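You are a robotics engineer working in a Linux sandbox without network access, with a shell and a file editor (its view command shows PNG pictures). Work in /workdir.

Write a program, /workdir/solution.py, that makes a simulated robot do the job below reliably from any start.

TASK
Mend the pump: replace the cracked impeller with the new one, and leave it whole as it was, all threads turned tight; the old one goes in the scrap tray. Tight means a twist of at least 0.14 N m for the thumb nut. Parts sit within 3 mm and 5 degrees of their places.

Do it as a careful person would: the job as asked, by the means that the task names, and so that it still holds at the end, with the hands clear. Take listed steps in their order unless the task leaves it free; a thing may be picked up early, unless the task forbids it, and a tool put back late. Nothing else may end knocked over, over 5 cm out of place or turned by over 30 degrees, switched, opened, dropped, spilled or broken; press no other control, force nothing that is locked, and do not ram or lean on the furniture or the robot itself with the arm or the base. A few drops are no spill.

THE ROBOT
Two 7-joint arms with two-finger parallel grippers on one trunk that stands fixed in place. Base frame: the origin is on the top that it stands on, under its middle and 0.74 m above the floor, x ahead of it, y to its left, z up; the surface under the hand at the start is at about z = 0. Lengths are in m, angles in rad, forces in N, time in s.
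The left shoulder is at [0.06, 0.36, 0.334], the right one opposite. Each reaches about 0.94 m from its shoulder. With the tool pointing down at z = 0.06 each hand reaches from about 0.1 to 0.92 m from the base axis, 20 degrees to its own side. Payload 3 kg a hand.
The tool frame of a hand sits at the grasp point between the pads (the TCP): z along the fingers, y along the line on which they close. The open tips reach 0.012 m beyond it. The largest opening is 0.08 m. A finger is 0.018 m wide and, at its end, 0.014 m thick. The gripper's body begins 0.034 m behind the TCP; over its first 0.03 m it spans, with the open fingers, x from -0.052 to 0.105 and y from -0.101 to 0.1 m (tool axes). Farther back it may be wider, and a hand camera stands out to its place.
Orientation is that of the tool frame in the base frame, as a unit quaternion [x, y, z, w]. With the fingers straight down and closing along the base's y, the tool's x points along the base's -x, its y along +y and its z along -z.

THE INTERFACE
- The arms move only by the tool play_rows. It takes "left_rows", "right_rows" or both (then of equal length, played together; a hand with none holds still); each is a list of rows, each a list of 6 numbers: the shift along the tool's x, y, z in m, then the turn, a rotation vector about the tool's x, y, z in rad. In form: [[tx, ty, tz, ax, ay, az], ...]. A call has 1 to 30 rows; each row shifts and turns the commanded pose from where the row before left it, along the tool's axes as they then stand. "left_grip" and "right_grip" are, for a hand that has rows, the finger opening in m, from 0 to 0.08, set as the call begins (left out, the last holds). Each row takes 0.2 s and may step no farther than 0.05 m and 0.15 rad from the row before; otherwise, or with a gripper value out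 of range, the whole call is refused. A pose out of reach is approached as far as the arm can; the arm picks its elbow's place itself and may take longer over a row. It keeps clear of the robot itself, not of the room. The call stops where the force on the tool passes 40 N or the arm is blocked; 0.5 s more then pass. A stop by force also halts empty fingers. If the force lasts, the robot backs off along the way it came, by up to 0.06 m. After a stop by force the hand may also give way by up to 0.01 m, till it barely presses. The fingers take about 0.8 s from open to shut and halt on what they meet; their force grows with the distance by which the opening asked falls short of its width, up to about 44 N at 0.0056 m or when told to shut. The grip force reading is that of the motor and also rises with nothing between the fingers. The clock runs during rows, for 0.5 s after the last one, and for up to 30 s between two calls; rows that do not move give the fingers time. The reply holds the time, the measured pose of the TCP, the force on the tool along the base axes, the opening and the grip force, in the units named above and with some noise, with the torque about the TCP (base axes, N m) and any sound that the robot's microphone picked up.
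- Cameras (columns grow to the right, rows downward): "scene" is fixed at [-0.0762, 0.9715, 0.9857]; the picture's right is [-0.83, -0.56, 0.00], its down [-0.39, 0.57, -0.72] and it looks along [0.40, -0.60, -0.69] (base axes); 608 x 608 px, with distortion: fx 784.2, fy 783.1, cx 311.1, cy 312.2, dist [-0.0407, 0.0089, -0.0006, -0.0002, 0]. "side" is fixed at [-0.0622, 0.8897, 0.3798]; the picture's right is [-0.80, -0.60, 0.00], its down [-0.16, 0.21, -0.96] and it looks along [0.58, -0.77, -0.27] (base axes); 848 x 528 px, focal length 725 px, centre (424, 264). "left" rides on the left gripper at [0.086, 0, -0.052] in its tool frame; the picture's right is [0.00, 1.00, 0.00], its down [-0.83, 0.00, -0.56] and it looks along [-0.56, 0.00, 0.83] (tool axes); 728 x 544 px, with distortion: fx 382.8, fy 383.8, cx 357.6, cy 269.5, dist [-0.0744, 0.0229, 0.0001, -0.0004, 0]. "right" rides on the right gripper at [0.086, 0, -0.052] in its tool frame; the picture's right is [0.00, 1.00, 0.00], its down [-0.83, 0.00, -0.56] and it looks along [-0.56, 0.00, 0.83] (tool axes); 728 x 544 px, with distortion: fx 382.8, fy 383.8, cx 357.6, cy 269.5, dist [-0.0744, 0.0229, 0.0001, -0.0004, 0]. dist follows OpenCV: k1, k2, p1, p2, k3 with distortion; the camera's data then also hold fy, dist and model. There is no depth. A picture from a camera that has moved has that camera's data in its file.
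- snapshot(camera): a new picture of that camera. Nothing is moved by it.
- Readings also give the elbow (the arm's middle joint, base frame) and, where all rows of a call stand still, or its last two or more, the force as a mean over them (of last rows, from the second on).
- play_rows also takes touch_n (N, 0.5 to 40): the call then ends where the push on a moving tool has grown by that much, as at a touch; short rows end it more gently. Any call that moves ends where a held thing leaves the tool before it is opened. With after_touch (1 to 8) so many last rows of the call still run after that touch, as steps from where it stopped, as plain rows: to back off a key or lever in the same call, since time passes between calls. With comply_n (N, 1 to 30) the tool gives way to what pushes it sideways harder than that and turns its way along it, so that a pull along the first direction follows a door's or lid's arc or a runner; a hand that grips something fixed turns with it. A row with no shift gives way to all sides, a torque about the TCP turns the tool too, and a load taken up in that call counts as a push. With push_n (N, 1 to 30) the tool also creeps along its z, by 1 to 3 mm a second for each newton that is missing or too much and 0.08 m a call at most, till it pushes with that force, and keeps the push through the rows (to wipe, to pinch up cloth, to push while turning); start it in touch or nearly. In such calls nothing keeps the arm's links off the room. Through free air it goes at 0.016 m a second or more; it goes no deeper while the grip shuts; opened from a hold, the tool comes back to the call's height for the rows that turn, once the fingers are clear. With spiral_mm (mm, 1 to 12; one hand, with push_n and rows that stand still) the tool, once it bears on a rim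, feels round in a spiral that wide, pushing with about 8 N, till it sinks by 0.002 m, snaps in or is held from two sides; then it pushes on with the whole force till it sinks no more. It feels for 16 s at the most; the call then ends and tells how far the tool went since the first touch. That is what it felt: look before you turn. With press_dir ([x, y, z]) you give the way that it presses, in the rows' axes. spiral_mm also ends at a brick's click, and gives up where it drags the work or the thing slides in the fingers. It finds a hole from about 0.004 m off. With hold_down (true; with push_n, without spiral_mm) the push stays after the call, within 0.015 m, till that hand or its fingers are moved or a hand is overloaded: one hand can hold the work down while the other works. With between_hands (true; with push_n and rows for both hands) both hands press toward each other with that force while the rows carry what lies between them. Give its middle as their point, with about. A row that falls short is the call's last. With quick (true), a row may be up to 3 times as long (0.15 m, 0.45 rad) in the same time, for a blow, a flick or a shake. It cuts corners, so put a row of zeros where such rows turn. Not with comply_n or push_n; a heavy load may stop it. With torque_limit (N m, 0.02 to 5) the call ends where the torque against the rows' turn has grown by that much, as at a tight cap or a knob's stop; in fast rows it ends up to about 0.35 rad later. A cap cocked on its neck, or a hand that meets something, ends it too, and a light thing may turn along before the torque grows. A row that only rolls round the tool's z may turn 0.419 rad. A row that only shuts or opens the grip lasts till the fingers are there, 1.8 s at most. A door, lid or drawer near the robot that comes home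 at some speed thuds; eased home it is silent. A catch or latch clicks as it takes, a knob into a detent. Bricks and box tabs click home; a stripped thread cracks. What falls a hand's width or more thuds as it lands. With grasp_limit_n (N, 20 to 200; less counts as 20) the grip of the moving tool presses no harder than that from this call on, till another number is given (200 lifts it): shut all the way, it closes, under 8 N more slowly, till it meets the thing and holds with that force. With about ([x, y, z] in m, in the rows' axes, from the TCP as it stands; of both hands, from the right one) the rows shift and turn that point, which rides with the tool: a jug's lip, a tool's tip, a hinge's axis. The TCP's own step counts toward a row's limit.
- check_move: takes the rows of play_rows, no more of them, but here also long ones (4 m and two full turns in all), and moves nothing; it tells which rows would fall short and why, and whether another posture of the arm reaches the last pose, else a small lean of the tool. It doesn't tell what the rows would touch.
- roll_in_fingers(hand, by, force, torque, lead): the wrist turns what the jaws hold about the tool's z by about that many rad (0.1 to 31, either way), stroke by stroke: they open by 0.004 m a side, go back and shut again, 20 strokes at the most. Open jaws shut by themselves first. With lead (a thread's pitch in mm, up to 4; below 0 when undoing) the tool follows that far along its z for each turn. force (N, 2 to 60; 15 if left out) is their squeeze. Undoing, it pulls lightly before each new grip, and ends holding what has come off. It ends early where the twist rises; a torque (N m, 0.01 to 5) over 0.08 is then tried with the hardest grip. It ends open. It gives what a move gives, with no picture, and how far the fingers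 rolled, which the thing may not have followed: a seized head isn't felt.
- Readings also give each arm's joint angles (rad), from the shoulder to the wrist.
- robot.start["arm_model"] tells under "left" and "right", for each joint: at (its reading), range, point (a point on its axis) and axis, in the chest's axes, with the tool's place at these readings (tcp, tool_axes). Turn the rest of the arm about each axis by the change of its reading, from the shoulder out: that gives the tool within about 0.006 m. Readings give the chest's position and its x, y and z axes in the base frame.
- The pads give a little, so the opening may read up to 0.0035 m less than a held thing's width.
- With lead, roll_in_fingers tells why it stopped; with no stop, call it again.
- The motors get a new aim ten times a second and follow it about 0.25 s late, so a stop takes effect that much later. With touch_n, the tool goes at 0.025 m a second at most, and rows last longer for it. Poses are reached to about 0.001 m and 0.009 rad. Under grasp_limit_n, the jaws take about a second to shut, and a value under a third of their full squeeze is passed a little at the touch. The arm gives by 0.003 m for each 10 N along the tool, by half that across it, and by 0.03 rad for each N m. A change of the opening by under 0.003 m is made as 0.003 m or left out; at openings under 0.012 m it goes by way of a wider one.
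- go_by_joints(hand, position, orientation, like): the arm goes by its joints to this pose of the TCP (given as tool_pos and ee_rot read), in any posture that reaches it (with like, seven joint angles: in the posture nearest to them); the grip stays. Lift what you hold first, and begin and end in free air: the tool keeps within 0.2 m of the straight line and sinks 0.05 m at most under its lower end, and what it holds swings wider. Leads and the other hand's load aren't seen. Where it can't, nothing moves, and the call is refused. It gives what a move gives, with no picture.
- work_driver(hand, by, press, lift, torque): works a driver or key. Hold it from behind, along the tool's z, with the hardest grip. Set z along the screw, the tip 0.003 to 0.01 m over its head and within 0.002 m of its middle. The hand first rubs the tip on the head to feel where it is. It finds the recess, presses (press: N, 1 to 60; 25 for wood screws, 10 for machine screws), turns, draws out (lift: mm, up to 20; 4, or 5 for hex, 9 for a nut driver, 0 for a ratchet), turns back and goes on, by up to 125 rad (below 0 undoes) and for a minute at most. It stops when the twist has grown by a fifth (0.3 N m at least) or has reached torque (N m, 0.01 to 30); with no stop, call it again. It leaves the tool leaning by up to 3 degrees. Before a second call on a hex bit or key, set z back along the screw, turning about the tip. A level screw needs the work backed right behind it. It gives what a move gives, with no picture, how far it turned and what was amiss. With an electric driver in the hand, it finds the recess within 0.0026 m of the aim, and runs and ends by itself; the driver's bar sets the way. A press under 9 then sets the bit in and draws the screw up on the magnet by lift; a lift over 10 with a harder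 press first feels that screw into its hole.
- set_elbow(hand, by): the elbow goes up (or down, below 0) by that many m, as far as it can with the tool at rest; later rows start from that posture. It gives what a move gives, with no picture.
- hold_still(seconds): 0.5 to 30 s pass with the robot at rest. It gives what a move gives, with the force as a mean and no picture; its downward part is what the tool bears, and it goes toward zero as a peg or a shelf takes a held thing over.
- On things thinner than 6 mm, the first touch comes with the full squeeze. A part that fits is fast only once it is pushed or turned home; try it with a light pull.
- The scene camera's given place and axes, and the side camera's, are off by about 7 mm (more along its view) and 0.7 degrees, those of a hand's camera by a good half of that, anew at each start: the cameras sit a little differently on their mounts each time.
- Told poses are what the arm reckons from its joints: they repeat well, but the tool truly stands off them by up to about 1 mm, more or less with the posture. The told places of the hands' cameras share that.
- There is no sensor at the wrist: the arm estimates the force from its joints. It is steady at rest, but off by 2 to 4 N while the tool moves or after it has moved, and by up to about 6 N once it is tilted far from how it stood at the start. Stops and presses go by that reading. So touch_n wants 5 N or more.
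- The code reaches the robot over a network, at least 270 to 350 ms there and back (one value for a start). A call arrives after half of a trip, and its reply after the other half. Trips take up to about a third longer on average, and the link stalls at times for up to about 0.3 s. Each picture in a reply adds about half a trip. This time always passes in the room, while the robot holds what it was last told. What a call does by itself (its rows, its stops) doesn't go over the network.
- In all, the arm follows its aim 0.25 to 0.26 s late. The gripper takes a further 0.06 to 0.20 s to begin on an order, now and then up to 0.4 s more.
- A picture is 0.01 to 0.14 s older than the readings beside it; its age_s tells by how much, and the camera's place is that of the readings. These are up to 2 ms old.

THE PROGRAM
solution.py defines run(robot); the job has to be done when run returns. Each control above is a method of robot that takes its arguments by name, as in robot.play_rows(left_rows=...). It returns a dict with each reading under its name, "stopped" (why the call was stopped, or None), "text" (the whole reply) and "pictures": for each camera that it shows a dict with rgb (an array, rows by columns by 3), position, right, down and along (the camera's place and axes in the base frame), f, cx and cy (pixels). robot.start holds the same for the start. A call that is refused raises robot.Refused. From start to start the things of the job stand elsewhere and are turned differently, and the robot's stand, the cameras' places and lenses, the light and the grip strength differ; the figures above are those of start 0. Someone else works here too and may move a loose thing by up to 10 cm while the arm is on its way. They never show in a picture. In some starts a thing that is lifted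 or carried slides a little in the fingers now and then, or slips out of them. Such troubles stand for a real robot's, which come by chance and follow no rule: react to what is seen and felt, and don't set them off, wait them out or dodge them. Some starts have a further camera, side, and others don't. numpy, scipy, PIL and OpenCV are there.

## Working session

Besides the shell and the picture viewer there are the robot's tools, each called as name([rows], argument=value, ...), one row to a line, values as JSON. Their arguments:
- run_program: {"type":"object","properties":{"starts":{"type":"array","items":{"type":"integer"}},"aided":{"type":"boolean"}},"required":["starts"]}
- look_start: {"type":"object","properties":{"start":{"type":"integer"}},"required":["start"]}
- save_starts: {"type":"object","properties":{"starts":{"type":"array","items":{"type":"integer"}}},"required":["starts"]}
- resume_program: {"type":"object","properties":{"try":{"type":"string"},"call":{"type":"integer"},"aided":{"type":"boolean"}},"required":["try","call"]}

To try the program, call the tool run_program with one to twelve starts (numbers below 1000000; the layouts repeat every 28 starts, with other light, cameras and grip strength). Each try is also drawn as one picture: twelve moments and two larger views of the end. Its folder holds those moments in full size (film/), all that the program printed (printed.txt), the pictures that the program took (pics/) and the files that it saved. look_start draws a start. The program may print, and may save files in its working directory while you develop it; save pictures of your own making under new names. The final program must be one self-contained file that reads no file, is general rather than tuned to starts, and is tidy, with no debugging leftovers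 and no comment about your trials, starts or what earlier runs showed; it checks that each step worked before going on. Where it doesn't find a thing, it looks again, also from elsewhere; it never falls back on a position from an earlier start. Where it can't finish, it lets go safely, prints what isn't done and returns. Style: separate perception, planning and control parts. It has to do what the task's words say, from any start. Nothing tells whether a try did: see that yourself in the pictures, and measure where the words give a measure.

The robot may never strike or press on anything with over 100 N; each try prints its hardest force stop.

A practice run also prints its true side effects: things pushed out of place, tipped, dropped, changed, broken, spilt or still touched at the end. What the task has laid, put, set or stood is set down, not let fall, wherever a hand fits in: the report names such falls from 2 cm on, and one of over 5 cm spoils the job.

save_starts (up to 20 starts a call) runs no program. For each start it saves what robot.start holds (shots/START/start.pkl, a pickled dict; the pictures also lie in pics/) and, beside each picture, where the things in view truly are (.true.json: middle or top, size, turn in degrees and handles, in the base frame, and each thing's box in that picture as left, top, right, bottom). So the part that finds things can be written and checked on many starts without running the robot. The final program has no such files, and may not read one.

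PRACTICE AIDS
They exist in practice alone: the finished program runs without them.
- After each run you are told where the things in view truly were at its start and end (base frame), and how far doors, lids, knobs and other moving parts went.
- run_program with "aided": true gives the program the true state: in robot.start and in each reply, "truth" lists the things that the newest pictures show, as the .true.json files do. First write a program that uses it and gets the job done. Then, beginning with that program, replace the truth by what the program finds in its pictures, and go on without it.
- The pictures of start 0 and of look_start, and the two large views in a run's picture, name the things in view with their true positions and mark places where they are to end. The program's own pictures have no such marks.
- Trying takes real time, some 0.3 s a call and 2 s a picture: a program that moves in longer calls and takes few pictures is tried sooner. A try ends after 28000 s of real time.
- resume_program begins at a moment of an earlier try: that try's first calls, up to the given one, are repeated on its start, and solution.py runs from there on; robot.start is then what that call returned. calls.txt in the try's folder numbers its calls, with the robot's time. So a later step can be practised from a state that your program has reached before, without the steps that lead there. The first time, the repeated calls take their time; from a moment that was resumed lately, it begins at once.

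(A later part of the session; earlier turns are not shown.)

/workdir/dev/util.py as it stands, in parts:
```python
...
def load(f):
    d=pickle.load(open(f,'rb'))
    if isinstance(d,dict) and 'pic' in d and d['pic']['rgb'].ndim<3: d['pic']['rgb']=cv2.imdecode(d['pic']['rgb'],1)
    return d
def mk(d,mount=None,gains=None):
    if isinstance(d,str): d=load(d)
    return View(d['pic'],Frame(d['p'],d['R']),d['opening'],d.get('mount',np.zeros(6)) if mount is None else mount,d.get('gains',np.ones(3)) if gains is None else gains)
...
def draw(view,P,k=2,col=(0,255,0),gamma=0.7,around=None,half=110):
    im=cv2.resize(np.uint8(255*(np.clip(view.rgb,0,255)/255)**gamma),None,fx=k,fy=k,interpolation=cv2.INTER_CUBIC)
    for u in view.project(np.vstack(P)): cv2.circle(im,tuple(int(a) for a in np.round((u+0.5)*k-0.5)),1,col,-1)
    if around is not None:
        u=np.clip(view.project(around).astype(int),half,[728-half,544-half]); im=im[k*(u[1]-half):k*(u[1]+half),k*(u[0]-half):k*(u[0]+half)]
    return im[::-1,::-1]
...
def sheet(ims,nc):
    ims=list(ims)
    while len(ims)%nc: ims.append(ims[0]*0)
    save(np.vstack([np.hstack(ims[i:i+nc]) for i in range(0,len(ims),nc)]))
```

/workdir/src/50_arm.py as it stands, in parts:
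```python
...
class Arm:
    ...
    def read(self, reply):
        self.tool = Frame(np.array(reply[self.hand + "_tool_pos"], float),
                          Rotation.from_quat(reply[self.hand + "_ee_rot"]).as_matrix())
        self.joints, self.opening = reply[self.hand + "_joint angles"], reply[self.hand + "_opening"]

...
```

```bash
cd /workdir; python dev/lg.py 020_start9 566 576 "thumb nut" | cut -c1-170;  python dev/lg.py 020_start9 636 712 "thumb nut" | grep -v look | cut -c1-170; cat runs/020_start9/printed.txt
```

```text
566 l stroke [0.2435 0.0047 0.0996] e[ 1.4  1.2 -0.4] y-2.14 l0.00 F[3.4 4.2 1.1] Mz-0.04 op0.0187 T[0.243, 0.004, 0.093] -41 0
567 l stroke [0.242  0.0036 0.0992] e[-0.1  0.1 -0.5] y-0.44 l0.00 F[-1.4  1.   1.6] Mz0.13 op0.0275 T[0.243, 0.004, 0.093] -41 0
568 l stroke [0.2431 0.0043 0.0992] e[ 1.   0.8 -0.5] y-2.14 l0.00 F[2.4 4.9 2.2] Mz0.10 op0.0187 T[0.243, 0.004, 0.093] -138 0
569 l stroke [0.2423 0.004  0.0993] e[ 0.2  0.5 -0.1] y-0.44 l0.00 F[-1.2  0.9  1.3] Mz-0.06 op0.0286 T[0.243, 0.004, 0.093] -138 0
570 l stroke [0.243  0.0049 0.0994] e[0. 0. 0.] y-2.14 l0.00 F[-0.3  1.2  1.6] Mz-0.02 op0.0180 STOP T[0.243, 0.004, 0.093] 162 0
571 l stroke [0.2419 0.0033 0.099 ] e[-0.2 -0.2 -0.2] y-0.44 l0.00 F[-0.8  1.3  1.1] Mz-0.05 op0.0282 T[0.243, 0.004, 0.093] 162 0
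572 l stroke [0.243  0.0048 0.0988] e[0. 0. 0.] y-2.14 l0.00 F[-2.2  0.9  2.3] Mz0.10 op0.0184 STOP T[0.243, 0.004, 0.092] 116 0
573 l stroke [0.2417 0.0035 0.0988] e[-0.4  0.  -0.2] y-0.44 l0.00 F[-2.5 -0.5  1.5] Mz0.07 op0.0282 T[0.243, 0.004, 0.092] 116 0
574 l stroke [0.2432 0.0052 0.0984] e[ 1.1  1.7 -0.6] y-2.14 l0.00 F[4.  3.6 1.3] Mz0.13 op0.0187 T[0.243, 0.004, 0.092] 18 0
575 l grip [0.2432 0.0052 0.0983] e[ 1.1  1.7 -0.7] y-2.14 l0.00 F[-1.3  1.1  1.2] Mz0.13 op0.0275 T[0.243, 0.004, 0.092] 18 0
576 l rise [0.2416 0.0034 0.1344] e[-0.5 -0.1  0.4] y-2.14 l0.00 F[-0.7  0.3  0.6] Mz-0.03 op0.0275 T[0.243, 0.004, 0.092] 18 0
636 l stroke [ 0.2235 -0.0719  0.0992] e[-0.   0.2  0.2] y-1.49 l0.00 F[-1.1  0.5  0.9] Mz0.00 op0.0282 T[0.223, -0.073, 0.092] -77 0
637 l stroke [ 0.2234 -0.0728  0.099 ] e[-0.1 -0.7  0. ] y-3.19 l0.00 F[-3.1 -0.8  2.4] Mz0.05 op0.0184 T[0.223, -0.073, 0.092] -175 0
638 l stroke [ 0.2238 -0.0724  0.0991] e[ 0.3 -0.3  0.1] y-1.49 l0.00 F[-0.7  0.2  1.6] Mz0.03 op0.0282 T[0.223, -0.073, 0.092] -175 0
639 l stroke [ 0.2226 -0.0728  0.0985] e[-0.9 -0.7 -0.5] y-3.19 l0.00 F[-4.  -1.4  2.1] Mz0.00 op0.0187 T[0.222, -0.073, 0.091] 88 0
640 l stroke [ 0.2231 -0.0726  0.0989] e[-0.4 -0.5 -0.1] y-1.49 l0.00 F[-0.3  0.5  0.9] Mz0.10 op0.0286 T[0.222, -0.073, 0.091] 88 0
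641 l stroke [ 0.2227 -0.0729  0.0984] e[-0.8 -0.8 -0.6] y-3.19 l0.00 F[-3.7 -2.8  1.8] Mz0.07 op0.0184 T[0.222, -0.073, 0.091] -9 0
642 l stroke [ 0.2235 -0.0723  0.099 ] e[-0.  -0.2  0. ] y-1.49 l0.00 F[-0.9  0.8  1.1] Mz0.05 op0.0282 T[0.222, -0.073, 0.091] -9 0
643 l stroke [ 0.2227 -0.0724  0.0987] e[0. 0. 0.] y-3.19 l0.00 F[-1.1  1.5  2.8] Mz0.02 op0.0184 STOP T[0.222, -0.073, 0.091] -55 0
644 l stroke [ 0.2234 -0.0719  0.0991] e[-0.1  0.2  0.1] y-1.49 l0.00 F[-1.4  1.6  1.6] Mz-0.02 op0.0286 T[0.222, -0.073, 0.091] -55 0
645 l stroke [ 0.222  -0.0726  0.0989] e[0. 0. 0.] y-3.19 l0.00 F[-2.1 -0.3  1.1] Mz0.08 op0.0184 STOP T[0.222, -0.073, 0.091] -44 0
646 l stroke [ 0.2235 -0.072   0.0986] e[-0.   0.1 -0.4] y-1.49 l0.00 F[-1.4  0.1  1. ] Mz-0.10 op0.0286 T[0.222, -0.073, 0.091] -44 0
647 l stroke [ 0.2223 -0.0726  0.0984] e[0. 0. 0.] y-3.19 l0.00 F[-1.5  1.1  0.9] Mz0.11 op0.0184 STOP T[0.222, -0.073, 0.091] -43 0
648 l grip [ 0.2223 -0.0726  0.0984] e[0. 0. 0.] y-1.67 l-0.00 F[-0.6  1.   0.7] Mz0.09 op0.0282 T[0.222, -0.073, 0.091] -43 0
649 l rise [ 0.2221 -0.0721  0.1342] e[-0.2  0.5  0.8] y-1.67 l-0.00 F[-1.6  0.9  0.8] Mz-0.04 op0.0282 T[0.222, -0.073, 0.091] -43 0
650 l grip [ 0.2221 -0.0722  0.1339] e[-0.2  0.4  0.5] y-1.67 l-0.00 F[-1.7  0.9  0.7] Mz-0.04 op0.0282 T[0.222, -0.073, 0.091] -43 0
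651 l travel [ 0.2224 -0.0725  0.1491] e[0.1 0.1 0.7] y-1.67 l-0.00 F[-0.9  1.6  0.8] Mz-0.05 op0.0282 T[0.222, -0.073, 0.091] -43 0
652 l J [ 0.2996 -0.0509  0.1484] e[-0.4 -0.1 -0. ] y-0.25 l0.00 F[-1.5  0.2  1. ] Mz0.07 op0.0282 T[0.299, -0.052, 0.091] -39 0
653 l lower [ 0.2999 -0.0508  0.1349] e[-0.1  0.  -0.1] y-0.25 l0.00 F[-0.9  0.4  1. ] Mz0.10 op0.0282 T[0.299, -0.052, 0.091] -39 0
655 l come_to_nut [ 0.2991 -0.0515  0.135 ] e[0.1 0.6 0. ] y-0.26 l0.00 F[-1.   0.3  1.2] Mz0.10 op0.0282 T[0.299, -0.052, 0.091] -39 0
656 l lower [ 0.2992 -0.0519  0.0995] e[0.2 0.2 0.5] y-0.26 l0.00 F[-0.1  0.7  1.9] Mz-0.02 op0.0282 T[0.299, -0.052, 0.091] -39 0
657 l grip [ 0.2992 -0.0517  0.0991] e[0.2 0.4 0.1] y-0.26 l0.00 F[-0.6  1.9  3.1] Mz0.01 op0.0187 T[0.299, -0.052, 0.091] -39 0
658 l stroke [ 0.2995 -0.0515  0.099 ] e[0.5 0.6 0. ] y0.59 l0.00 F[-1.1  1.6  0.9] Mz0.00 op0.0286 T[0.299, -0.052, 0.091] -39 0
659 l stroke [ 0.2994 -0.0516  0.099 ] e[0.4 0.5 0. ] y0.59 l0.00 F[-1.1  1.5  0.9] Mz0.03 op0.0286 T[0.299, -0.052, 0.091] -39 0
660 l stroke [ 0.2992 -0.0523  0.0984] e[ 0.2 -0.2 -0.6] y-1.11 l0.00 F[-0.4  0.   1.2] Mz-0.05 op0.0184 T[0.299, -0.052, 0.091] -136 0
661 l stroke [ 0.299  -0.0525  0.0986] e[ 0.  -0.4 -0.4] y0.59 l0.00 F[-1.   1.1  1. ] Mz0.07 op0.0282 T[0.299, -0.052, 0.091] -136 0
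662 l stroke [ 0.299  -0.052   0.0984] e[0. 0. 0.] y-1.11 l0.00 F[0.8 0.2 1.9] Mz0.05 op0.0184 STOP T[0.299, -0.052, 0.091] 159 0
663 l stroke [ 0.2992 -0.0518  0.0995] e[0.2 0.3 0.5] y0.59 l0.00 F[-0.6  0.4  1.1] Mz0.07 op0.0282 T[0.299, -0.052, 0.091] 159 0
664 l stroke [ 0.2992 -0.0519  0.0995] e[0. 0. 0.] y-1.11 l0.00 F[ 0.9 -0.4  1.7] Mz0.11 op0.0184 STOP T[0.299, -0.052, 0.091] 163 0
665 l stroke [ 0.2991 -0.0519  0.0994] e[0.1 0.2 0.4] y0.59 l0.00 F[-0.9  1.   1.8] Mz0.02 op0.0282 T[0.299, -0.052, 0.091] 163 0
666 l stroke [ 0.2993 -0.0519  0.0994] e[0. 0. 0.] y-1.11 l0.00 F[-0.7 -0.5  1.8] Mz-0.02 op0.0184 STOP T[0.299, -0.052, 0.091] 158 0
667 l grip [ 0.2993 -0.0519  0.0994] e[0. 0. 0.] y0.36 l-0.00 F[-1.3  0.6  1.7] Mz-0.08 op0.0286 T[0.299, -0.052, 0.091] 158 0
668 l rise [ 0.2992 -0.0516  0.1344] e[-0.1  0.3 -0. ] y0.36 l-0.00 F[-1.9  1.1  0.6] Mz0.06 op0.0286 T[0.299, -0.052, 0.091] 158 0
669 l grip [ 0.2992 -0.0517  0.1342] e[-0.1  0.2 -0.2] y0.36 l-0.00 F[-1.9  1.2  0.5] Mz0.05 op0.0286 T[0.299, -0.052, 0.091] 158 0
670 l J [0.2425 0.0041 0.1349] e[ 0.2  0.2 -0.1] y-1.30 l0.00 F[-0.1  0.3  2.5] Mz0.15 op0.0286 T[0.242, 0.004, 0.092] 18 0
672 l come_to_nut [0.2418 0.0036 0.1348] e[-0.2 -0.3 -0.2] y-1.29 l0.00 F[-0.7 -0.4  2.8] Mz0.09 op0.0286 T[0.242, 0.004, 0.092] 18 0
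673 l lower [0.242 0.004 0.099] e[0.  0.1 0. ] y-1.29 l0.00 F[-1.8  0.4  2.3] Mz0.04 op0.0286 T[0.242, 0.004, 0.092] 18 0
674 l grip [0.2423 0.0041 0.0993] e[0.3 0.2 0.3] y-1.29 l0.00 F[0.3 1.4 2.7] Mz0.07 op0.0187 T[0.242, 0.004, 0.092] 18 0
675 l stroke [0.242  0.0041 0.0989] e[ 0.   0.2 -0.1] y-0.44 l0.00 F[-1.9  0.1  2.7] Mz0.14 op0.0286 T[0.242, 0.004, 0.092] 17 0
676 l stroke [0.242  0.0041 0.0989] e[ 0.   0.2 -0.1] y-0.44 l0.00 F[-1.8  0.2  2.6] Mz0.12 op0.0286 T[0.242, 0.004, 0.092] 17 0
677 l stroke [0.2424 0.0043 0.0986] e[ 0.4  0.4 -0.4] y-2.14 l0.00 F[-0.8  0.8  1.4] Mz0.07 op0.0187 T[0.242, 0.004, 0.092] -80 0
678 l stroke [0.242  0.0042 0.0991] e[0.  0.3 0.1] y-0.44 l0.00 F[-1.   0.3  1.2] Mz0.00 op0.0286 T[0.242, 0.004, 0.092] -80 0
679 l stroke [0.2423 0.0042 0.0988] e[0. 0. 0.] y-2.14 l0.00 F[-0.9  2.   2. ] Mz0.08 op0.0184 STOP T[0.242, 0.004, 0.092] -164 0
680 l stroke [0.2421 0.0041 0.0989] e[ 0.1  0.2 -0.1] y-0.44 l0.00 F[-1.   0.2  2.3] Mz0.01 op0.0286 T[0.242, 0.004, 0.092] -165 0
681 l stroke [0.2423 0.0041 0.0986] e[ 0.3  0.2 -0.4] y-2.14 l0.00 F[-1.   1.7  3.3] Mz0.06 op0.0184 T[0.242, 0.004, 0.091] 98 0
682 l stroke [0.2419 0.0041 0.0991] e[-0.1  0.2  0.1] y-0.44 l0.00 F[-1.9  1.2  1. ] Mz-0.05 op0.0286 T[0.242, 0.004, 0.091] 98 0
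683 l stroke [0.2424 0.0043 0.0988] e[ 0.4  0.4 -0.2] y-2.14 l0.00 F[2.3 2.1 1.2] Mz-0.03 op0.0184 T[0.242, 0.004, 0.091] 1 0
684 l stroke [0.242  0.0042 0.0994] e[0.  0.3 0.4] y-0.44 l0.00 F[-1.4  0.3  2.5] Mz0.05 op0.0286 T[0.242, 0.004, 0.091] 0 0
685 l stroke [0.2421 0.0044 0.0992] e[0. 0. 0.] y-2.14 l0.00 F[-1.1  0.9  2.1] Mz0.09 op0.0187 STOP T[0.242, 0.004, 0.091] -40 0
686 l stroke [0.242  0.0036 0.0993] e[ 0.  -0.3  0.3] y-0.44 l0.00 F[-0.4  0.1  0.7] Mz0.06 op0.0286 T[0.242, 0.004, 0.091] -40 0
687 l stroke [0.2423 0.0042 0.0991] e[0. 0. 0.] y-2.14 l0.00 F[-0.4  1.2  2.4] Mz-0.14 op0.0184 STOP T[0.242, 0.004, 0.091] -45 0
688 l stroke [0.242  0.0036 0.0991] e[ 0.  -0.3  0.1] y-0.44 l0.00 F[-2.1  1.8  0.8] Mz0.02 op0.0282 T[0.242, 0.004, 0.091] -45 0
689 l stroke [0.2424 0.0042 0.099 ] e[0. 0. 0.] y-2.14 l0.00 F[ 0.9 -2.2  1.4] Mz-0.11 op0.0184 STOP T[0.242, 0.004, 0.091] -49 0
690 l grip [0.2418 0.0049 0.0989] e[-0.6  0.7 -0.1] y-0.86 l0.00 F[-0.8  0.5  0.9] Mz-0.06 op0.0282 T[0.242, 0.004, 0.091] -49 0
691 l rise [0.242  0.005  0.1344] e[-0.4  0.8  0.4] y-0.86 l0.00 F[-1.6  1.2  1.4] Mz-0.01 op0.0282 T[0.242, 0.004, 0.091] -49 0
692 l grip [0.2421 0.005  0.1342] e[-0.3  0.8  0.2] y-0.86 l0.00 F[-1.6  1.3  1.3] Mz-0.03 op0.0282 T[0.242, 0.004, 0.091] -49 0
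693 l J [ 0.2233 -0.0737  0.1352] e[ 0.5 -0.2  0.2] y-2.34 l0.00 F[-2.   1.   2.3] Mz0.09 op0.0282 T[0.222, -0.073, 0.091] -43 0
695 l come_to_nut [ 0.2226 -0.0726  0.1349] e[ 0.7  0.1 -0.1] y-2.35 l0.00 F[-1.8  0.4  2.3] Mz0.06 op0.0282 T[0.222, -0.073, 0.091] -43 0
696 l lower [ 0.2223 -0.0726  0.099 ] e[0.4 0.1 0. ] y-2.35 l0.00 F[-1.5  1.5  0.8] Mz0.12 op0.0282 T[0.222, -0.073, 0.091] -43 0
697 l grip [ 0.2223 -0.0726  0.099 ] e[0.4 0.1 0. ] y-2.35 l0.00 F[-1.7  1.9  1.8] Mz0.17 op0.0187 T[0.222, -0.073, 0.091] -43 0
698 l stroke [ 0.2223 -0.0725  0.0989] e[ 0.4  0.2 -0.1] y-1.50 l0.00 F[-0.6  1.   2.5] Mz0.00 op0.0286 T[0.222, -0.073, 0.091] -43 0
699 l stroke [ 0.2225 -0.0725  0.099 ] e[0.6 0.2 0. ] y-1.50 l0.00 F[-0.5  1.1  2.5] Mz0.01 op0.0286 T[0.222, -0.073, 0.091] -43 0
700 l stroke [ 0.2222 -0.0726  0.099 ] e[0. 0. 0.] y-3.20 l0.00 F[ 0.  -0.9  1.4] Mz0.03 op0.0184 STOP T[0.222, -0.073, 0.091] -43 0
701 l stroke [ 0.2223 -0.0726  0.0989] e[ 0.4  0.1 -0.1] y-1.50 l0.00 F[-0.3  1.6  1.9] Mz0.12 op0.0282 T[0.222, -0.073, 0.091] -43 0
702 l stroke [ 0.2222 -0.0726  0.0989] e[0. 0. 0.] y-3.20 l0.00 F[-1.7  1.5  0.6] Mz0.10 op0.0184 STOP T[0.222, -0.073, 0.091] -43 0
703 l stroke [ 0.2223 -0.0726  0.0989] e[ 0.4  0.1 -0.1] y-1.50 l0.00 F[-1.1  2.   2.5] Mz0.03 op0.0282 T[0.222, -0.073, 0.091] -43 0
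704 l stroke [ 0.2222 -0.0727  0.0989] e[0. 0. 0.] y-3.20 l0.00 F[-2.5  1.4  1.1] Mz-0.03 op0.0184 STOP T[0.222, -0.073, 0.091] -42 0
705 l grip [ 0.2222 -0.0727  0.0988] e[ 0.   0.  -0.1] y-1.71 l-0.00 F[-2.   0.6  0.3] Mz-0.07 op0.0286 T[0.222, -0.073, 0.091] -42 0
706 l rise [ 0.2221 -0.0726  0.1335] e[-0.1  0.1 -0.4] y-1.71 l-0.00 F[-1.5  0.4  1.5] Mz0.03 op0.0286 T[0.222, -0.073, 0.091] -42 0
707 l travel [ 0.2217 -0.0725  0.1489] e[-0.5  0.2 -0. ] y-1.71 l-0.00 F[-1.1  0.7  0.2] Mz0.06 op0.0286 T[0.222, -0.073, 0.091] -42 0
708 l J [ 0.278  -0.0892  0.2125] e[-0.2  0.1  0.2] y-1.12 l0.45 F[-1.   0.6  1.4] Mz0.01 op0.0286 T[0.299, -0.052, 0.091] 158 0
710 l J [0.2997 0.62   0.4001] e[-0.2  0.   0.1] y0.83 l0.00 F[0.  1.  1.7] Mz0.01 op0.0286 T[0.242, 0.004, 0.091] -49 0
fit the new impeller: the new impeller doesn't go into its place
fit the new impeller: the new impeller doesn't go into its place
fit the new impeller: the new impeller doesn't go into its place
The pump is mended.
```

```bash
cd /workdir; ls runs; grep -l roll_in_fingers runs/*/solution.py; cat dev/x7.py | head -60; echo ------; cat dev/x8.py | head -70
```

```text
003_start0
004_start0
005_start0
006_start0
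007_start0
008_start0
009_start0
010_start17
010_start2
010_start7
011_start0
012_start0
013_start0
014_start0
015_start0
016_start0
017_start1
017_start22
017_start4
018_start1
018_start22
018_start9
019_start17
019_start2
020_start17
020_start2
020_start9
runs/007_start0/solution.py

def run(robot):
    L, R = Arm(robot, 'left'), Arm(robot, 'right')
    c, yaw, _ = truth(robot.start, 'pump jig')
    A, B = (R, L) if c[1] > 0 else (L, R)
    B.move(B.aim.at(0.33)); jgo(B, Pose(np.array([0.42, -0.34 * B.kin.side, 0.33]), 0, 0), False)
    A.move(A.aim.at(0.3))
    s, b = stud_xy(c, np.radians(yaw), 0); y0 = nut_yaw(A, s, b)
    jgo(A, Pose(s + UP * 0.135, y0, 0), False); A.grip(0.028); A.snap('x')
    A.move(Pose(s + UP * 0.097, y0, 0), step=0.01)
    ny = lambda: truth(A.r, 'thumb nut', s)[1]
    def steps(n, d):
        o = []
        for k in range(n):
            A.follow([A.aim._replace(yaw=A.aim.yaw + d)]); o.append('%d:%.2f' % (ny(), A.moment[2]))
        print(' '.join(o))
    roll(A, y0 - 0.7, 0.028); A.grip(0.0); print('grip', A.opening, A.r[A.hand + '_grasp_force'], ny(), A.moment)
    print('undo'); steps(14, 0.1)
    print('tighten'); steps(14, -0.1)
    for rep in range(2):
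        roll(A, y0 + 0.7, 0.028); A.grip(0.0); print('again', ny()); steps(14, -0.1)
    print(extra(A.r))
    roll(A, y0 - 0.7, 0.028); A.grip(0.0); print('undo', ny()); steps(14, 0.1)
    for lim in (0.2, 0.25, 0.3, 0.35):
        roll(A, y0 + 0.7, 0.028); A.grip(0.0); a = ny(); r = roll(A, y0 - 0.7, None, rate=0.06, torque_limit=lim); print('lim', lim, a, ny(), '%.2f' % (y0 + 0.7 - A.aim.yaw), A.moment[2], bool(r['stopped']), 'heard' in r['text'])
------

def run(robot):
    L, R = Arm(robot, 'left'), Arm(robot, 'right')
    c, yaw, _ = truth(robot.start, 'pump jig')
    A, B = (R, L) if c[1] > 0 else (L, R)
    B.move(B.aim.at(0.33)); jgo(B, Pose(np.array([0.42, -0.34 * B.kin.side, 0.33]), 0, 0), False)
    A.move(A.aim.at(0.33))
    s, b = stud_xy(c, np.radians(yaw), 0); y0 = nut_yaw(A, s, b)
    jgo(A, Pose(s + UP * 0.33, y0, 0), False); jgo(A, Pose(s + UP * 0.135, y0, 0), False); A.grip(0.028); A.snap('x')
    A.move(Pose(s + UP * 0.099, y0, 0), step=0.01)
    ny = lambda: truth(A.r, 'thumb nut', s)[1] - truth(A.r, 'pump jig')[1]
    def probe(lim, d):
        roll(A, y0 - 0.4 * d, 0.028); A.grip(0.0); a = ny(); r = roll(A, y0 + 0.4 * d, None, rate=0.02, torque_limit=lim)
        print('  lim %.2f dir %d nut %d -> %d hand %d %s %s' % (lim, d, a, ny(), np.degrees(A.aim.yaw - y0 + 0.4 * d), bool(r['stopped']), 'heard' in r['text']))
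    for lim in (0.14, 0.14, 0.2, 0.2, 0.26, 0.26, 0.32, 0.32, 0.4): probe(lim, -1)
    print(A.r[A.hand + '_grasp_force'])
    for k in range(9):
        roll(A, y0 + 0.8, 0.028); r = roll(A, y0 - 0.8, 0.0, rate=0.4 if k > 4 else 0.1); print('slip', ny(), A.moment[2], extra(r))
    for lim in (0.14, 0.2, 0.26, 0.32): probe(lim, 1)
    A.grip(0.028); A.move(A.aim.at(0.14))
```

```bash
cd /workdir; for d in 017_start1 017_start22 017_start4 018_start1 018_start22 018_start9; do echo == $d; cat runs/$d/printed.txt | cut -c1-260; done; echo; grep -n roll_in -B3 -A6 runs/007_start0/solution.py | tail -40; cat runs/007_start0/printed.txt | cut -c1-330 | tail -20
```

```text
== 017_start1
grip 0.0184 41.1 -57.0 [-0.05  0.02  0.02]
undo
-52:0.06 -46:0.06 -40:0.00 -35:0.11 -29:0.08 -23:0.00 -17:-0.07 -12:-0.08 -6:-0.02 0:0.05 5:0.03 11:0.01 17:0.02 22:-0.11
tighten
17:-0.10 11:-0.04 6:-0.07 0:-0.06 -6:-0.08 -12:-0.02 -17:0.04 -23:0.00 -29:0.06 -35:0.13 -40:0.12 -46:-0.08 -52:-0.09 -58:0.09
again -58.0
-63:0.03 -69:0.06 -74:0.19 -79:0.33 -80:0.25 -81:0.35 -85:0.24 -87:0.25 -88:0.29 -88:0.35 -88:0.18 -90:0.18 -90:0.11 -90:0.25
again -90.0
-91:0.24 -96:0.20 -97:0.29 -97:0.27 -97:0.28 -97:0.30 -97:0.29 -98:0.23 -98:0.28 -98:0.28 -98:0.11 -98:0.32 -99:0.38 -99:0.35

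undo -99.0
-99:-0.13 -98:-0.05 -96:-0.13 -94:-0.17 -94:-0.10 -93:-0.09 -93:-0.29 -88:-0.31 -83:-0.15 -77:-0.10 -71:-0.11 -65:0.01 -60:-0.03 -54:-0.04
lim 0.2 -54.0 -71.0 0.32 -0.02 True False
lim 0.25 -71.0 -73.0 0.04 -0.08 True False
lim 0.3 -73.0 -80.0 0.26 -0.09 True False
lim 0.35 -80.0 -82.0 0.08 -0.13 True False
== 017_start22
grip 0.0185 46.8 -48.0 [-0.01 -0.08  0.2 ]
undo
-42:0.18 -36:0.14 -31:0.13 -25:0.12 -19:0.19 -14:0.10 -8:0.24 -2:0.26 4:0.21 9:0.15 15:0.12 21:0.12 27:0.07 32:0.17
tighten
26:0.17 21:0.03 15:0.23 9:0.23 3:0.09 -2:0.24 -8:0.08 -14:0.25 -19:0.21 -25:0.19 -31:0.20 -37:0.22 -42:0.15 -48:0.24
again -48.0
-53:0.21 -59:0.18 -64:0.41 -70:0.60 -70:0.13 -72:0.27 -75:0.62 -78:0.42 -78:0.59 -79:0.29 -79:0.22 -79:0.43 -80:0.37 -80:0.16
again -80.0
-80:0.62 -80:0.54 -81:0.12 -81:0.40 -81:0.24 -81:0.52 -82:0.33 -82:0.37 -82:0.63 -82:0.28 -83:0.44 -88:0.20 -94:0.41 -99:0.25

undo -99.0
-99:-0.08 -94:-0.21 -93:0.00 -92:0.12 -92:-0.07 -92:-0.02 -92:-0.02 -91:-0.20 -91:-0.16 -91:-0.06 -90:-0.11 -86:0.06 -81:0.04 -76:0.13
lim 0.2 -76.0 -89.0 0.26 -0.15 True False
lim 0.25 -89.0 -95.0 0.12 -0.13 True False
lim 0.3 -95.0 -107.0 0.57 0.05 True False
lim 0.35 -106.0 -108.0 0.18 0.09 True False
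== 017_start4
r move [0.4648 0.0365 0.2311] yaw 1.06 e [0. 0. 0.] F [-0.5 -0.4  4.1] M [0.4  0.51 0.27] op 0.0284 13.1 t 13.8 stops so far: 2, the hardest at 54 N | stopped in row 4 (right hand): the force on the tool passed its limit at 54 N (the readings are from after th
grip 0.0216 45.1 -114.0 [-0.64  1.99 -1.17]
undo
-114:-1.20 -114:-1.63 -114:-2.02 -114:-2.34 -114:-2.62 -114:-3.07 -114:-3.33 -114:-3.68 -114:-2.09 -114:-2.47 -114:-3.21 -114:-4.05 -114:-5.42 -116:-5.07
tighten
-116:-1.92 -116:-1.40 -116:-1.03 -116:-0.95 -116:-0.81 -116:-0.88 -116:-0.46 -116:-0.75 -116:-0.77 -116:-0.74 -116:0.62 -116:1.34 -116:1.40 -116:1.45
again -116.0
-116:-1.56 -116:-1.51 -116:-0.99 -116:-0.89 -116:-0.95 -116:-0.71 -116:-0.67 -116:-0.60 -116:-0.51 -116:-0.31 -116:1.20 -116:1.42 -116:1.61 -116:1.55
again -116.0
-116:-1.43 -116:-0.90 -116:-0.85 -116:-0.94 -116:-0.51 -116:-0.64 -116:-0.50 -116:-0.59 -116:-0.48 -116:0.11 -116:1.45 -116:1.48 -116:1.64 -116:1.58
stops so far: 2, the hardest at 54 N
undo -116.0
-116:0.73 -116:0.66 -116:0.44 -116:-0.70 -116:-1.02 -116:-1.29 -116:-1.35 -116:-1.50 -116:-1.65 -116:-2.07 -116:-2.05 -116:-2.75 -116:-3.17 -116:-4.37
lim 0.2 -116.0 -116.0 1.03 -0.04 True False
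lim 0.25 -116.0 -116.0 0.96 0.2 True False
lim 0.3 -116.0 -116.0 0.79 0.08 True False
lim 0.35 -116.0 -116.0 0.71 0.21 True False
== 018_start1
  lim 0.14 dir -1 nut 0 -> -5 hand -4 True False
  lim 0.14 dir -1 nut -5 -> -7 hand -1 True False
  lim 0.20 dir -1 nut -7 -> -27 hand -21 True False
  lim 0.20 dir -1 nut -27 -> -27 hand 0 True False
  lim 0.26 dir -1 nut -26 -> -26 hand 0 True False
  lim 0.26 dir -1 nut -26 -> -26 hand 0 True False
  lim 0.32 dir -1 nut -26 -> -26 hand -1 True False
  lim 0.32 dir -1 nut -26 -> -25 hand 0 True False
  lim 0.40 dir -1 nut -25 -> -31 hand -27 True False
40.7
slip -33.0 0.3 
slip -34.0 0.2 
slip -35.0 0.29 
slip -37.0 0.27 
slip -38.0 0.21 
slip -39.0 0.11 
slip -39.0 0.17 
slip -40.0 -0.04 
slip -41.0 0.19 
  lim 0.14 dir 1 nut -41 -> -41 hand 1 True False
  lim 0.20 dir 1 nut -41 -> -41 hand 0 True False
  lim 0.26 dir 1 nut -41 -> -41 hand 1 True False
  lim 0.32 dir 1 nut -41 -> -41 hand 0 True False
== 018_start22
  lim 0.14 dir -1 nut 0 -> -6 hand -5 True False
  lim 0.14 dir -1 nut -6 -> -9 hand -3 True False
  lim 0.20 dir -1 nut -9 -> -10 hand -1 True False
  lim 0.20 dir -1 nut -10 -> -11 hand 0 True False
  lim 0.26 dir -1 nut -11 -> -30 hand -32 True False
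  lim 0.26 dir -1 nut -30 -> -30 hand 0 True False
  lim 0.32 dir -1 nut -30 -> -31 hand -3 True False
  lim 0.32 dir -1 nut -30 -> -31 hand -1 True False
  lim 0.40 dir -1 nut -30 -> -31 hand -3 True False
46.8
slip -32.0 0.28 
slip -33.0 0.26 
slip -35.0 0.21 
slip -36.0 0.32 
slip -37.0 0.17 
slip -38.0 0.53 
slip -38.0 0.29 
slip -39.0 0.25 
slip -39.0 0.36 
  lim 0.14 dir 1 nut -39 -> -39 hand 0 True False
  lim 0.20 dir 1 nut -39 -> -39 hand 0 True False
  lim 0.26 dir 1 nut -39 -> -39 hand 0 True False
  lim 0.32 dir 1 nut -39 -> -39 hand 0 True False
== 018_start9
  lim 0.14 dir -1 nut 0 -> -12 hand -12 True False
  lim 0.14 dir -1 nut -12 -> -12 hand 0 True False
  lim 0.20 dir -1 nut -12 -> -18 hand -6 True False
  lim 0.20 dir -1 nut -18 -> -18 hand 0 True False
  lim 0.26 dir -1 nut -18 -> -19 hand -1 True False
  lim 0.26 dir -1 nut -19 -> -22 hand -4 True False
  lim 0.32 dir -1 nut -22 -> -24 hand -1 True False
  lim 0.32 dir -1 nut -24 -> -24 hand -1 True False
  lim 0.40 dir -1 nut -24 -> -29 hand -26 True False
39.9
slip -32.0 0.42 
slip -34.0 0.24 
slip -35.0 0.38 
slip -36.0 0.16 
slip -37.0 0.22 
slip -38.0 0.28 
slip -39.0 0.13 
slip -39.0 0.24 
slip -39.0 0.05 
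  lim 0.14 dir 1 nut -39 -> -39 hand 0 True False
  lim 0.20 dir 1 nut -39 -> -39 hand 0 True False
  lim 0.26 dir 1 nut -39 -> -39 hand 0 True False
  lim 0.32 dir 1 nut -39 -> -39 hand 0 True False

62-    n = np.array([0.317, 0.098, 0.098])
63-    Rr.move(n + [0, 0, 0.03], down(0.6), grip=0.03); Rr.snap('n0')
64-    Rr.move(n, down(0.6), step=0.01); Rr.snap('n1')
65:    r = robot.roll_in_fingers(hand='right', by=-6.28, lead=-1.0, force=30, torque=0.5); show(Rr, r)
66-    Rr.snap('n2')
67-    print([t for t in robot.snapshot(camera='right')['truth'] if t['name']=='thumb nut'])
68:    r = robot.roll_in_fingers(hand='right', by=-31, lead=-1.0, force=15); show(Rr, r)
69-    Rr.snap('n3')
70-    print([t for t in robot.snapshot(camera='right')['truth'] if t['name']=='thumb nut'])
right move [0.2949 0.102  0.14  ] err mm [0.7 0.1 0.5] rot [ 0.     0.    -0.005] F [ 0.9  0.6 -0.7] op 0.0799 t 3.1 [ 1.81  0.3  -0.69  2.33  0.33  0.61  2.07]
right move [0.314 0.13  0.14 ] err mm [-1.1  0.4 -1.3] rot [-0.002 -0.002  0.006] F [-0.8  0.7 -1. ] op 0.0799 t 6.4 [ 1.56  0.34 -0.46  2.21  0.26  0.64  0.91]
right move [0.2949 0.158  0.14  ] err mm [-0.3 -0.1 -0.3] rot [ 0.     0.    -0.002] F [ 1.9  0.6 -0.1] op 0.0799 t 9.8 [ 1.4   0.35 -0.26  2.15  0.15  0.65 -0.16]
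right move [0.2619 0.1503 0.14  ] err mm [ 0.   0.  -0.2] rot [-0.008 -0.003  0.003] F [ 0.9  2.  -0.8] op 0.0799 t 13.2 [ 1.22  0.3  -0.03  2.23  0.    0.61 -1.21]
right move [0.317 0.098 0.128] err mm [ 0.3  0.1 -0.1] rot [ 0.002 -0.008 -0.01 ] F [-1.6  0.8 -1.8] op 0.03 t 17.3 [ 1.43  0.29 -0.36  2.31  0.2   0.58  0.33]
right move [0.317 0.098 0.098] err mm [ 0.1 -0.8  3.1] rot [ 0.011 -0.001  0.009] F [-1.5 -3.3 11.4] op 0.0292 t 19.1 [ 1.4   0.35 -0.32  2.31  0.24  0.51  0.27]
    right joints allow a turn about the tool's z of: [2.269, -4.712]
  -> [0.3105 0.0943 0.1136] [ 0.59  0.33  0.46  2.32 -0.24  0.56 -2.55] F [-1.8 -2.2  2.1] M [0.16, 0.05, 0.12] op 0.0799 0.1 t 53.2 stops so far: 1, the hardest at 40 N | stopped: the force on the tool passed its limit at 40 N (the readings are from after the stop); the commanded pose is now the measured one | fingers rolled: -
[{'name': 'thumb nut', 'centre': [0.332, 0.117, 0.092], 'size': [0.02, 0.019, 0.014], 'yaw': 114.0, 'tilt': 0, 'foot_top_z': [0.085, 0.099]}, {'name': 'thumb nut', 'centre': [0.313, 0.194, 0.091], 'size': [0.02, 0.019, 0.014], 'yaw': -136.0, 'tilt': 0, 'foot_top_z': [0.084, 0.098]}, {'name': 'thumb nut', 'centre': [0.255, 0.139,
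  -> [0.3108 0.0942 0.1134] [ 0.59  0.33  0.46  2.32 -0.25  0.56 -2.54] F [0.4 0.7 1.3] M [-0.01, -0.04, 0.02] op 0.0007 0.1 t 60.6 stops so far: 1, the hardest at 40 N | fingers rolled: 0.0 | strokes: 0 | stopped: the jaws are shut, and hold nothing
[{'name': 'thumb nut', 'centre': [0.332, 0.117, 0.092], 'size': [0.02, 0.019, 0.014], 'yaw': 114.0, 'tilt': 0, 'foot_top_z': [0.085, 0.099]}, {'name': 'thumb nut', 'centre': [0.313, 0.194, 0.091], 'size': [0.02, 0.019, 0.014], 'yaw': -136.0, 'tilt': 0, 'foot_top_z': [0.084, 0.098]}, {'name': 'thumb nut', 'centre': [0.255, 0.139,
```

```bash
cd /workdir; python dev/lg.py 020_start9 259 296 "new impeller" | cut -c1-170;  python dev/lg.py 020_start9 421 431 "new impeller" | cut -c1-190; ls pics | head -30
```

```text
259 l J [ 0.2554 -0.0403  0.1342] e[-0.4 -0.2 -0.1] y-1.12 l0.00 F[-0.7  2.   1.6] Mz-0.01 op0.0126 T[0.255, -0.04, 0.12] 129 0
260 look bring>hover T[0.255, -0.04, 0.12] 129 0
261 l feel_in [ 0.2541 -0.0402  0.1342] e[-0.6 -0.2 -0.1] y-1.12 l0.03 F[-0.8  1.4  1.9] Mz0.10 op0.0126 T[0.254, -0.04, 0.119] 129 2
262 l lower [ 0.2549 -0.0404  0.0966] e[ 0.2 -0.4 -0.4] y-1.12 l0.03 F[-1.3  1.2  1.2] Mz0.17 op0.0126 T[0.255, -0.04, 0.082] 129 2
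263 l feel_in [ 0.2545 -0.0399  0.0966] e[-0.1 -0.3 -0.4] y-1.12 l0.03 F[-1.7  0.9  1.1] Mz0.22 op0.0126 T[0.254, -0.039, 0.082] 129 2
264 l lower [ 0.2549 -0.0407  0.0912] e[ 0.3 -1.1  0. ] y-1.12 l0.03 F[0.7 0.8 1.1] Mz0.16 op0.0126 STOP T[0.255, -0.04, 0.077] 130 1
265 l feel_in [ 0.2539 -0.0387  0.0977] e[-0.3 -0.3  0.7] y-1.12 l0.03 F[-0.9  1.8  1. ] Mz0.15 op0.0126 T[0.254, -0.039, 0.083] 130 1
266 l lower [ 0.2539 -0.0389  0.0932] e[-0.3 -0.5  0. ] y-1.12 l0.03 F[-0.8  1.8  1.8] Mz0.12 op0.0126 STOP T[0.254, -0.039, 0.078] 130 1
267 l feel_in [ 0.2556 -0.0395  0.0968] e[-0.2 -0.5 -0.2] y-1.12 l0.03 F[-1.2  0.6  1.8] Mz-0.10 op0.0126 T[0.255, -0.039, 0.082] 130 1
268 l lower [ 0.2558 -0.0404  0.0916] e[ 0.  -1.4  0. ] y-1.12 l0.03 F[-1.   1.5  1.2] Mz0.05 op0.0126 STOP T[0.256, -0.04, 0.077] 130 1
269 l feel_in [ 0.2553 -0.038   0.0975] e[ 0.3 -0.1  0.5] y-1.12 l0.03 F[-0.3  1.3  1.1] Mz-0.15 op0.0126 T[0.255, -0.038, 0.083] 130 1
270 l lower [ 0.2556 -0.0395  0.0923] e[ 0.6 -1.6  0. ] y-1.12 l0.03 F[-0.5  1.   1.1] Mz0.07 op0.0126 STOP T[0.255, -0.039, 0.078] 130 1
271 l feel_in [ 0.2539 -0.0388  0.0971] e[ 0.5 -0.1  0.1] y-1.12 l0.03 F[-0.4  1.7  1.9] Mz0.12 op0.0126 T[0.254, -0.039, 0.082] 130 1
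272 l lower [ 0.2542 -0.0397  0.0928] e[ 0.8 -1.   0. ] y-1.12 l0.03 F[-0.6  0.2  1.4] Mz0.17 op0.0126 STOP T[0.254, -0.04, 0.078] 130 1
273 l feel_in [ 0.2522 -0.0407  0.0965] e[-0.2 -0.7 -0.5] y-1.12 l0.03 F[-0.3  1.2  0.7] Mz0.16 op0.0126 T[0.252, -0.04, 0.082] 130 1
274 l lower [ 0.2527 -0.041   0.0933] e[ 0.3 -1.   0. ] y-1.12 l0.03 F[-1.1  2.2  0.9] Mz0.16 op0.0126 STOP T[0.253, -0.041, 0.079] 130 1
275 l feel_in [ 0.2543 -0.0412  0.0973] e[ 0.6 -0.7  0.3] y-1.12 l0.03 F[-1.4  1.2  1. ] Mz0.09 op0.0126 T[0.254, -0.041, 0.083] 130 1
276 l lower [ 0.2546 -0.0413  0.0921] e[ 0.9 -0.8  0. ] y-1.12 l0.03 F[-0.9  2.3  2.3] Mz0.09 op0.0126 STOP T[0.254, -0.041, 0.078] 130 1
277 l feel_in [ 0.2548 -0.0379  0.0975] e[ 0.4 -0.7  0.5] y-1.12 l0.03 F[-1.7 -0.4  1.4] Mz0.09 op0.0126 T[0.255, -0.038, 0.083] 130 1
278 l lower [ 0.255  -0.0382  0.0932] e[ 0.6 -1.   0. ] y-1.12 l0.03 F[-0.8  1.3  2. ] Mz0.13 op0.0126 STOP T[0.255, -0.038, 0.078] 130 1
279 l feel_in [ 0.2528 -0.04    0.097 ] e[ 0.2 -0.7 -0. ] y-1.12 l0.03 F[-1.3  2.1  0.6] Mz-0.11 op0.0126 T[0.253, -0.04, 0.082] 130 1
280 l lower [ 0.2531 -0.0404  0.0932] e[ 0.5 -1.1  0. ] y-1.12 l0.03 F[-1.7  1.7  1.5] Mz-0.16 op0.0126 STOP T[0.253, -0.04, 0.079] 130 1
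281 l feel_in [ 0.256  -0.0415  0.0964] e[ 0.2 -0.9 -0.6] y-1.12 l0.03 F[0.  1.2 1.5] Mz-0.10 op0.0126 T[0.256, -0.041, 0.082] 130 1
282 l lower [ 0.2561 -0.0419  0.092 ] e[ 0.3 -1.3  0. ] y-1.12 l0.03 F[0.1 1.5 2.6] Mz-0.13 op0.0126 STOP T[0.256, -0.041, 0.077] 130 0
283 l feel_in [ 0.2573 -0.0394  0.0973] e[ 0.6 -1.2  0.3] y-1.12 l0.03 F[-1.1  1.7  2. ] Mz-0.07 op0.0126 T[0.257, -0.039, 0.083] 130 0
284 l lower [ 0.2575 -0.0393  0.0934] e[ 0.8 -1.1  0. ] y-1.12 l0.03 F[-0.5  0.9  2.1] Mz-0.10 op0.0126 STOP T[0.257, -0.039, 0.079] 130 0
285 l feel_in [ 0.2523 -0.0387  0.0972] e[ 0.6 -1.   0.2] y-1.12 l0.03 F[-1.3  1.7  1.5] Mz0.11 op0.0126 T[0.252, -0.038, 0.082] 130 0
286 l lower [ 0.2527 -0.039   0.093 ] e[ 1.  -1.3  0. ] y-1.12 l0.03 F[-2.1  1.7  2. ] Mz-0.02 op0.0126 STOP T[0.252, -0.039, 0.079] 130 1
287 l feel_in [ 0.2533 -0.0422  0.0965] e[ 0.6 -1.3 -0.5] y-1.12 l0.03 F[-1.7  1.4  1. ] Mz0.02 op0.0126 T[0.253, -0.042, 0.082] 130 1
288 l lower [ 0.2535 -0.0422  0.0929] e[ 0.8 -1.3  0. ] y-1.12 l0.03 F[-0.4  2.   1.8] Mz0.18 op0.0126 STOP T[0.253, -0.042, 0.079] 130 1
289 l feel_in [ 0.2556 -0.0385  0.0972] e[ 0.1 -1.2  0.2] y-1.12 l0.03 F[-0.6  0.8  1.3] Mz0.09 op0.0126 T[0.255, -0.038, 0.083] 130 1
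290 l lower [ 0.2557 -0.0389  0.0931] e[ 0.2 -1.6  0. ] y-1.12 l0.03 F[-1.3  0.1  1.8] Mz-0.01 op0.0126 STOP T[0.255, -0.038, 0.079] 130 1
291 l feel_in [ 0.2567 -0.0405  0.0972] e[-0.1 -1.4  0.2] y-1.12 l0.03 F[-1.4  1.8  1. ] Mz0.06 op0.0126 T[0.257, -0.04, 0.083] 130 1
292 l lower [ 0.2571 -0.0413  0.0922] e[ 0.3 -2.2  0. ] y-1.12 l0.03 F[-1.6  1.5  1.7] Mz0.01 op0.0126 STOP T[0.257, -0.041, 0.078] 130 1
293 l feel_in [ 0.2537 -0.0368  0.097 ] e[ 0.5 -1.5 -0. ] y-1.12 l0.03 F[-0.6  1.7  1.4] Mz0.02 op0.0126 T[0.253, -0.036, 0.082] 130 1
294 l lower [ 0.2537 -0.037   0.0931] e[ 0.5 -1.7  0. ] y-1.12 l0.03 F[-0.9  2.1  2.5] Mz0.07 op0.0126 STOP T[0.253, -0.037, 0.079] 131 1
295 l recover [ 0.2539 -0.0367  0.1378] e[ 0.7 -1.4 -0.3] y-1.12 l0.03 F[-1.   0.5  0.2] Mz-0.12 op0.0126 T[0.253, -0.036, 0.123] 131 1
296 l travel [ 0.2537 -0.0365  0.1408] e[ 0.5 -1.2 -0.2] y-1.12 l0.03 F[-1.5  0.8  0.9] Mz-0.02 op0.0126 T[0.253, -0.036, 0.126] 131 1
421 l lower [ 0.2549 -0.0403  0.1341] e[-0.   0.  -0.3] y-1.12 l0.00 F[-0.9  0.5  1.9] Mz0.15 op0.0129 T[0.255, -0.041, 0.12] 135 1
422 look bring>hover T[0.255, -0.041, 0.12] 135 1
423 l feel_in [ 0.2549 -0.0403  0.1341] e[-0.1  0.2 -0.3] y-1.12 l0.01 F[-0.7  0.2  1.9] Mz0.14 op0.0129 T[0.255, -0.041, 0.12] 135 1
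424 l lower [ 0.2551 -0.0404  0.0949] e[ 0.1  0.1 -0.5] y-1.12 l0.01 F[-0.4  1.2  1.2] Mz0.06 op0.0129 T[0.255, -0.041, 0.08] 135 1
425 l feel_in [ 0.2551 -0.0404  0.0951] e[ 0.2  0.2 -0.3] y-1.12 l0.01 F[-0.3  1.2  1.1] Mz0.06 op0.0129 T[0.255, -0.041, 0.08] 135 1
426 l lower [ 0.2548 -0.04    0.0835] e[-0.1  0.6  0. ] y-1.12 l0.01 F[0.1 0.6 2.7] Mz0.11 op0.0129 STOP T[0.255, -0.041, 0.069] 135 1
427 l lower [ 0.255  -0.0401  0.0822] e[0.1 0.5 0. ] y-1.12 l0.01 F[-0.1  2.1 -0.9] Mz0.07 op0.0129 STOP heard: snap T[0.255, -0.041, 0.068] 135 0
428 l grip [ 0.2548 -0.04    0.0834] e[-0.1  0.6  1.2] y-1.12 l0.01 F[-0.8  1.3  0.5] Mz0.07 op0.0258 T[0.255, -0.041, 0.068] 135 0
429 l rise [ 0.2547 -0.04    0.1177] e[-0.2  0.6  0.5] y-1.12 l0.01 F[-0.5  1.7  1.1] Mz0.12 op0.0258 T[0.255, -0.041, 0.068] 135 0
430 look _run_code>fit_impeller T[0.255, -0.041, 0.068] 135 0
431 l travel [ 0.2544 -0.0398  0.133 ] e[-0.5  0.8  0.8] y-1.12 l0.01 F[-2.1  0.5  0.2] Mz0.01 op0.0258 T[0.255, -0.041, 0.068] 135 0
a.png
b.png
scenes0.jpg
scenes1.jpg
```

```bash
cd /workdir; python - <<'E'
exec(open('dev/util.py').read())
ims=[]
for n in (233,260,422,431):
    import os
    f=f'runs/020_start9/v{n:04d}.pkl'
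    if not os.path.exists(f): print('no',n); continue
    d=load(f); v=mk(d); print(n,d['stack'],[(t['name'],t.get('centre'),t.get('yaw')) for t in d['truth']][:12])
    ims.append(draw(v,[np.zeros((1,3))],k=3,around=np.array([.255,-.04,.075]),half=110))
sheet(ims,2)
E
```

```text
233 ['_run_module_as_main', '_run_code', 'scrap_impeller', 'lift_off', 'hover'] [('pump jig', [0.255, -0.041, 0.047], -104.0), ('pump housing', [0.38, -0.079, 0.027], 132.0), ('new impeller', [0.423, 0.304, 0.015], -86.0), ('thumb nut', [0.165, 0.06, 0.007], -71.0), ('thumb nut', [0.182, -0.16, 0.007], 34.0), ('thumb nut', [0.373, 0.041, 0.007], -96.0), ('cracked impeller', [0.255, -0.041, 0.068], -104.0), ('scrap', None, -86.0), ('scrap tray', [0.388, -0.297, 0.01], -86.0), ('pump leaflet', [0.588, -0.046, 0.133], -90.0), ('spares tray', [0.435, 0.27, 0.01], -86.0), ('yellow t-shirt', [0.375, 0.514, 0.035], None)]
260 ['_run_module_as_main', '_run_code', 'fit_impeller', 'bring', 'hover'] [('pump jig', [0.255, -0.041, 0.047], -104.0), ('pump housing', [0.38, -0.079, 0.027], 132.0), ('new impeller', [0.255, -0.04, 0.12], 129.0), ('thumb nut', [0.165, 0.06, 0.007], -71.0), ('thumb nut', [0.182, -0.16, 0.007], 34.0), ('thumb nut', [0.373, 0.041, 0.007], -96.0), ('cracked impeller', [0.386, -0.297, 0.015], -151.0), ('scrap', None, -86.0), ('scrap tray', [0.388, -0.297, 0.01], -86.0), ('pump leaflet', [0.588, -0.046, 0.133], -90.0), ('spares tray', [0.435, 0.27, 0.01], -86.0)]
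422 ['_run_module_as_main', '_run_code', 'fit_impeller', 'bring', 'hover'] [('pump jig', [0.255, -0.041, 0.047], -104.0), ('pump housing', [0.38, -0.079, 0.027], 132.0), ('new impeller', [0.255, -0.041, 0.12], 135.0), ('thumb nut', [0.165, 0.06, 0.007], -71.0), ('thumb nut', [0.182, -0.16, 0.007], 34.0), ('thumb nut', [0.373, 0.041, 0.007], -96.0), ('cracked impeller', [0.386, -0.297, 0.015], -151.0), ('scrap', None, -86.0), ('scrap tray', [0.388, -0.297, 0.01], -86.0), ('pump leaflet', [0.588, -0.046, 0.133], -90.0), ('spares tray', [0.435, 0.27, 0.01], -86.0)]
no 431
```

```bash
cd /workdir; python dev/lg.py 020_start9 313 402 "new impeller" | grep -E "lower" | awk '{print}' | cut -c1-150 | grep -E "0\.09(0|1)[0-9]?\]|0\.08[0-9]*\]" ; for d in 011 012 013 014 015 016; do echo == $d; grep -i -E "impeller|snap" runs/${d}_start0/printed.txt | cut -c1-250 | head -12; done
```

```text
316 l lower [ 0.2548 -0.0399  0.0945] e[-0.3  0.3 -0. ] y-1.12 l-0.02 F[-0.5  0.5  0.8] Mz0.19 op0.0126 T[0.255, -0.041, 0.08] 131 1
318 l lower [ 0.2547 -0.0397  0.0911] e[-0.8  0.9  0. ] y-1.12 l-0.02 F[-0.8  0.8  1.6] Mz0.10 op0.0126 STOP T[0.255, -0.041, 0.077] 131 1
322 l lower [ 0.2552 -0.0403  0.0909] e[-0.5  0.   0. ] y-1.12 l-0.02 F[-0.5  1.3  2.4] Mz-0.04 op0.0126 STOP T[0.255, -0.041, 0.077] 131 0
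326 l lower [ 0.2554 -0.0415  0.0918] e[0.4 0.1 0. ] y-1.12 l-0.02 F[-1.2  1.5  2.7] Mz0.18 op0.0126 STOP T[0.255, -0.042, 0.078] 131 1
332 l lower [ 0.2562 -0.0407  0.0914] e[-0.5  0.   0. ] y-1.12 l-0.02 F[-1.7  1.3  0.1] Mz0.24 op0.0126 STOP T[0.256, -0.041, 0.077] 131 2
370 l lower [ 0.2546 -0.0394  0.0965] e[0.1 0.2 0.1] y-1.12 l0.01 F[-1.  -0.1  1.2] Mz0.11 op0.0126 T[0.255, -0.04, 0.082] 132 1
372 l lower [ 0.2548 -0.0398  0.0917] e[ 0.3 -0.   0. ] y-1.12 l0.01 F[-0.8  1.5  1.3] Mz-0.08 op0.0126 STOP T[0.255, -0.041, 0.077] 133 0
== 011
== 012
[{'name': 'cracked impeller', 'centre': [0.284, 0.13, 0.068], 'size': [0.044, 0.044, 0.021], 'yaw': -135.0, 'tilt': 0, 'foot_top_z': [0.057, 0.078]}] ['pump jig', 'pump housing', 'new impeller', 'thumb nut', 'thumb nut', 'thumb nut', 'cracked impelle
== 013
== 014
== 015
== 016
```

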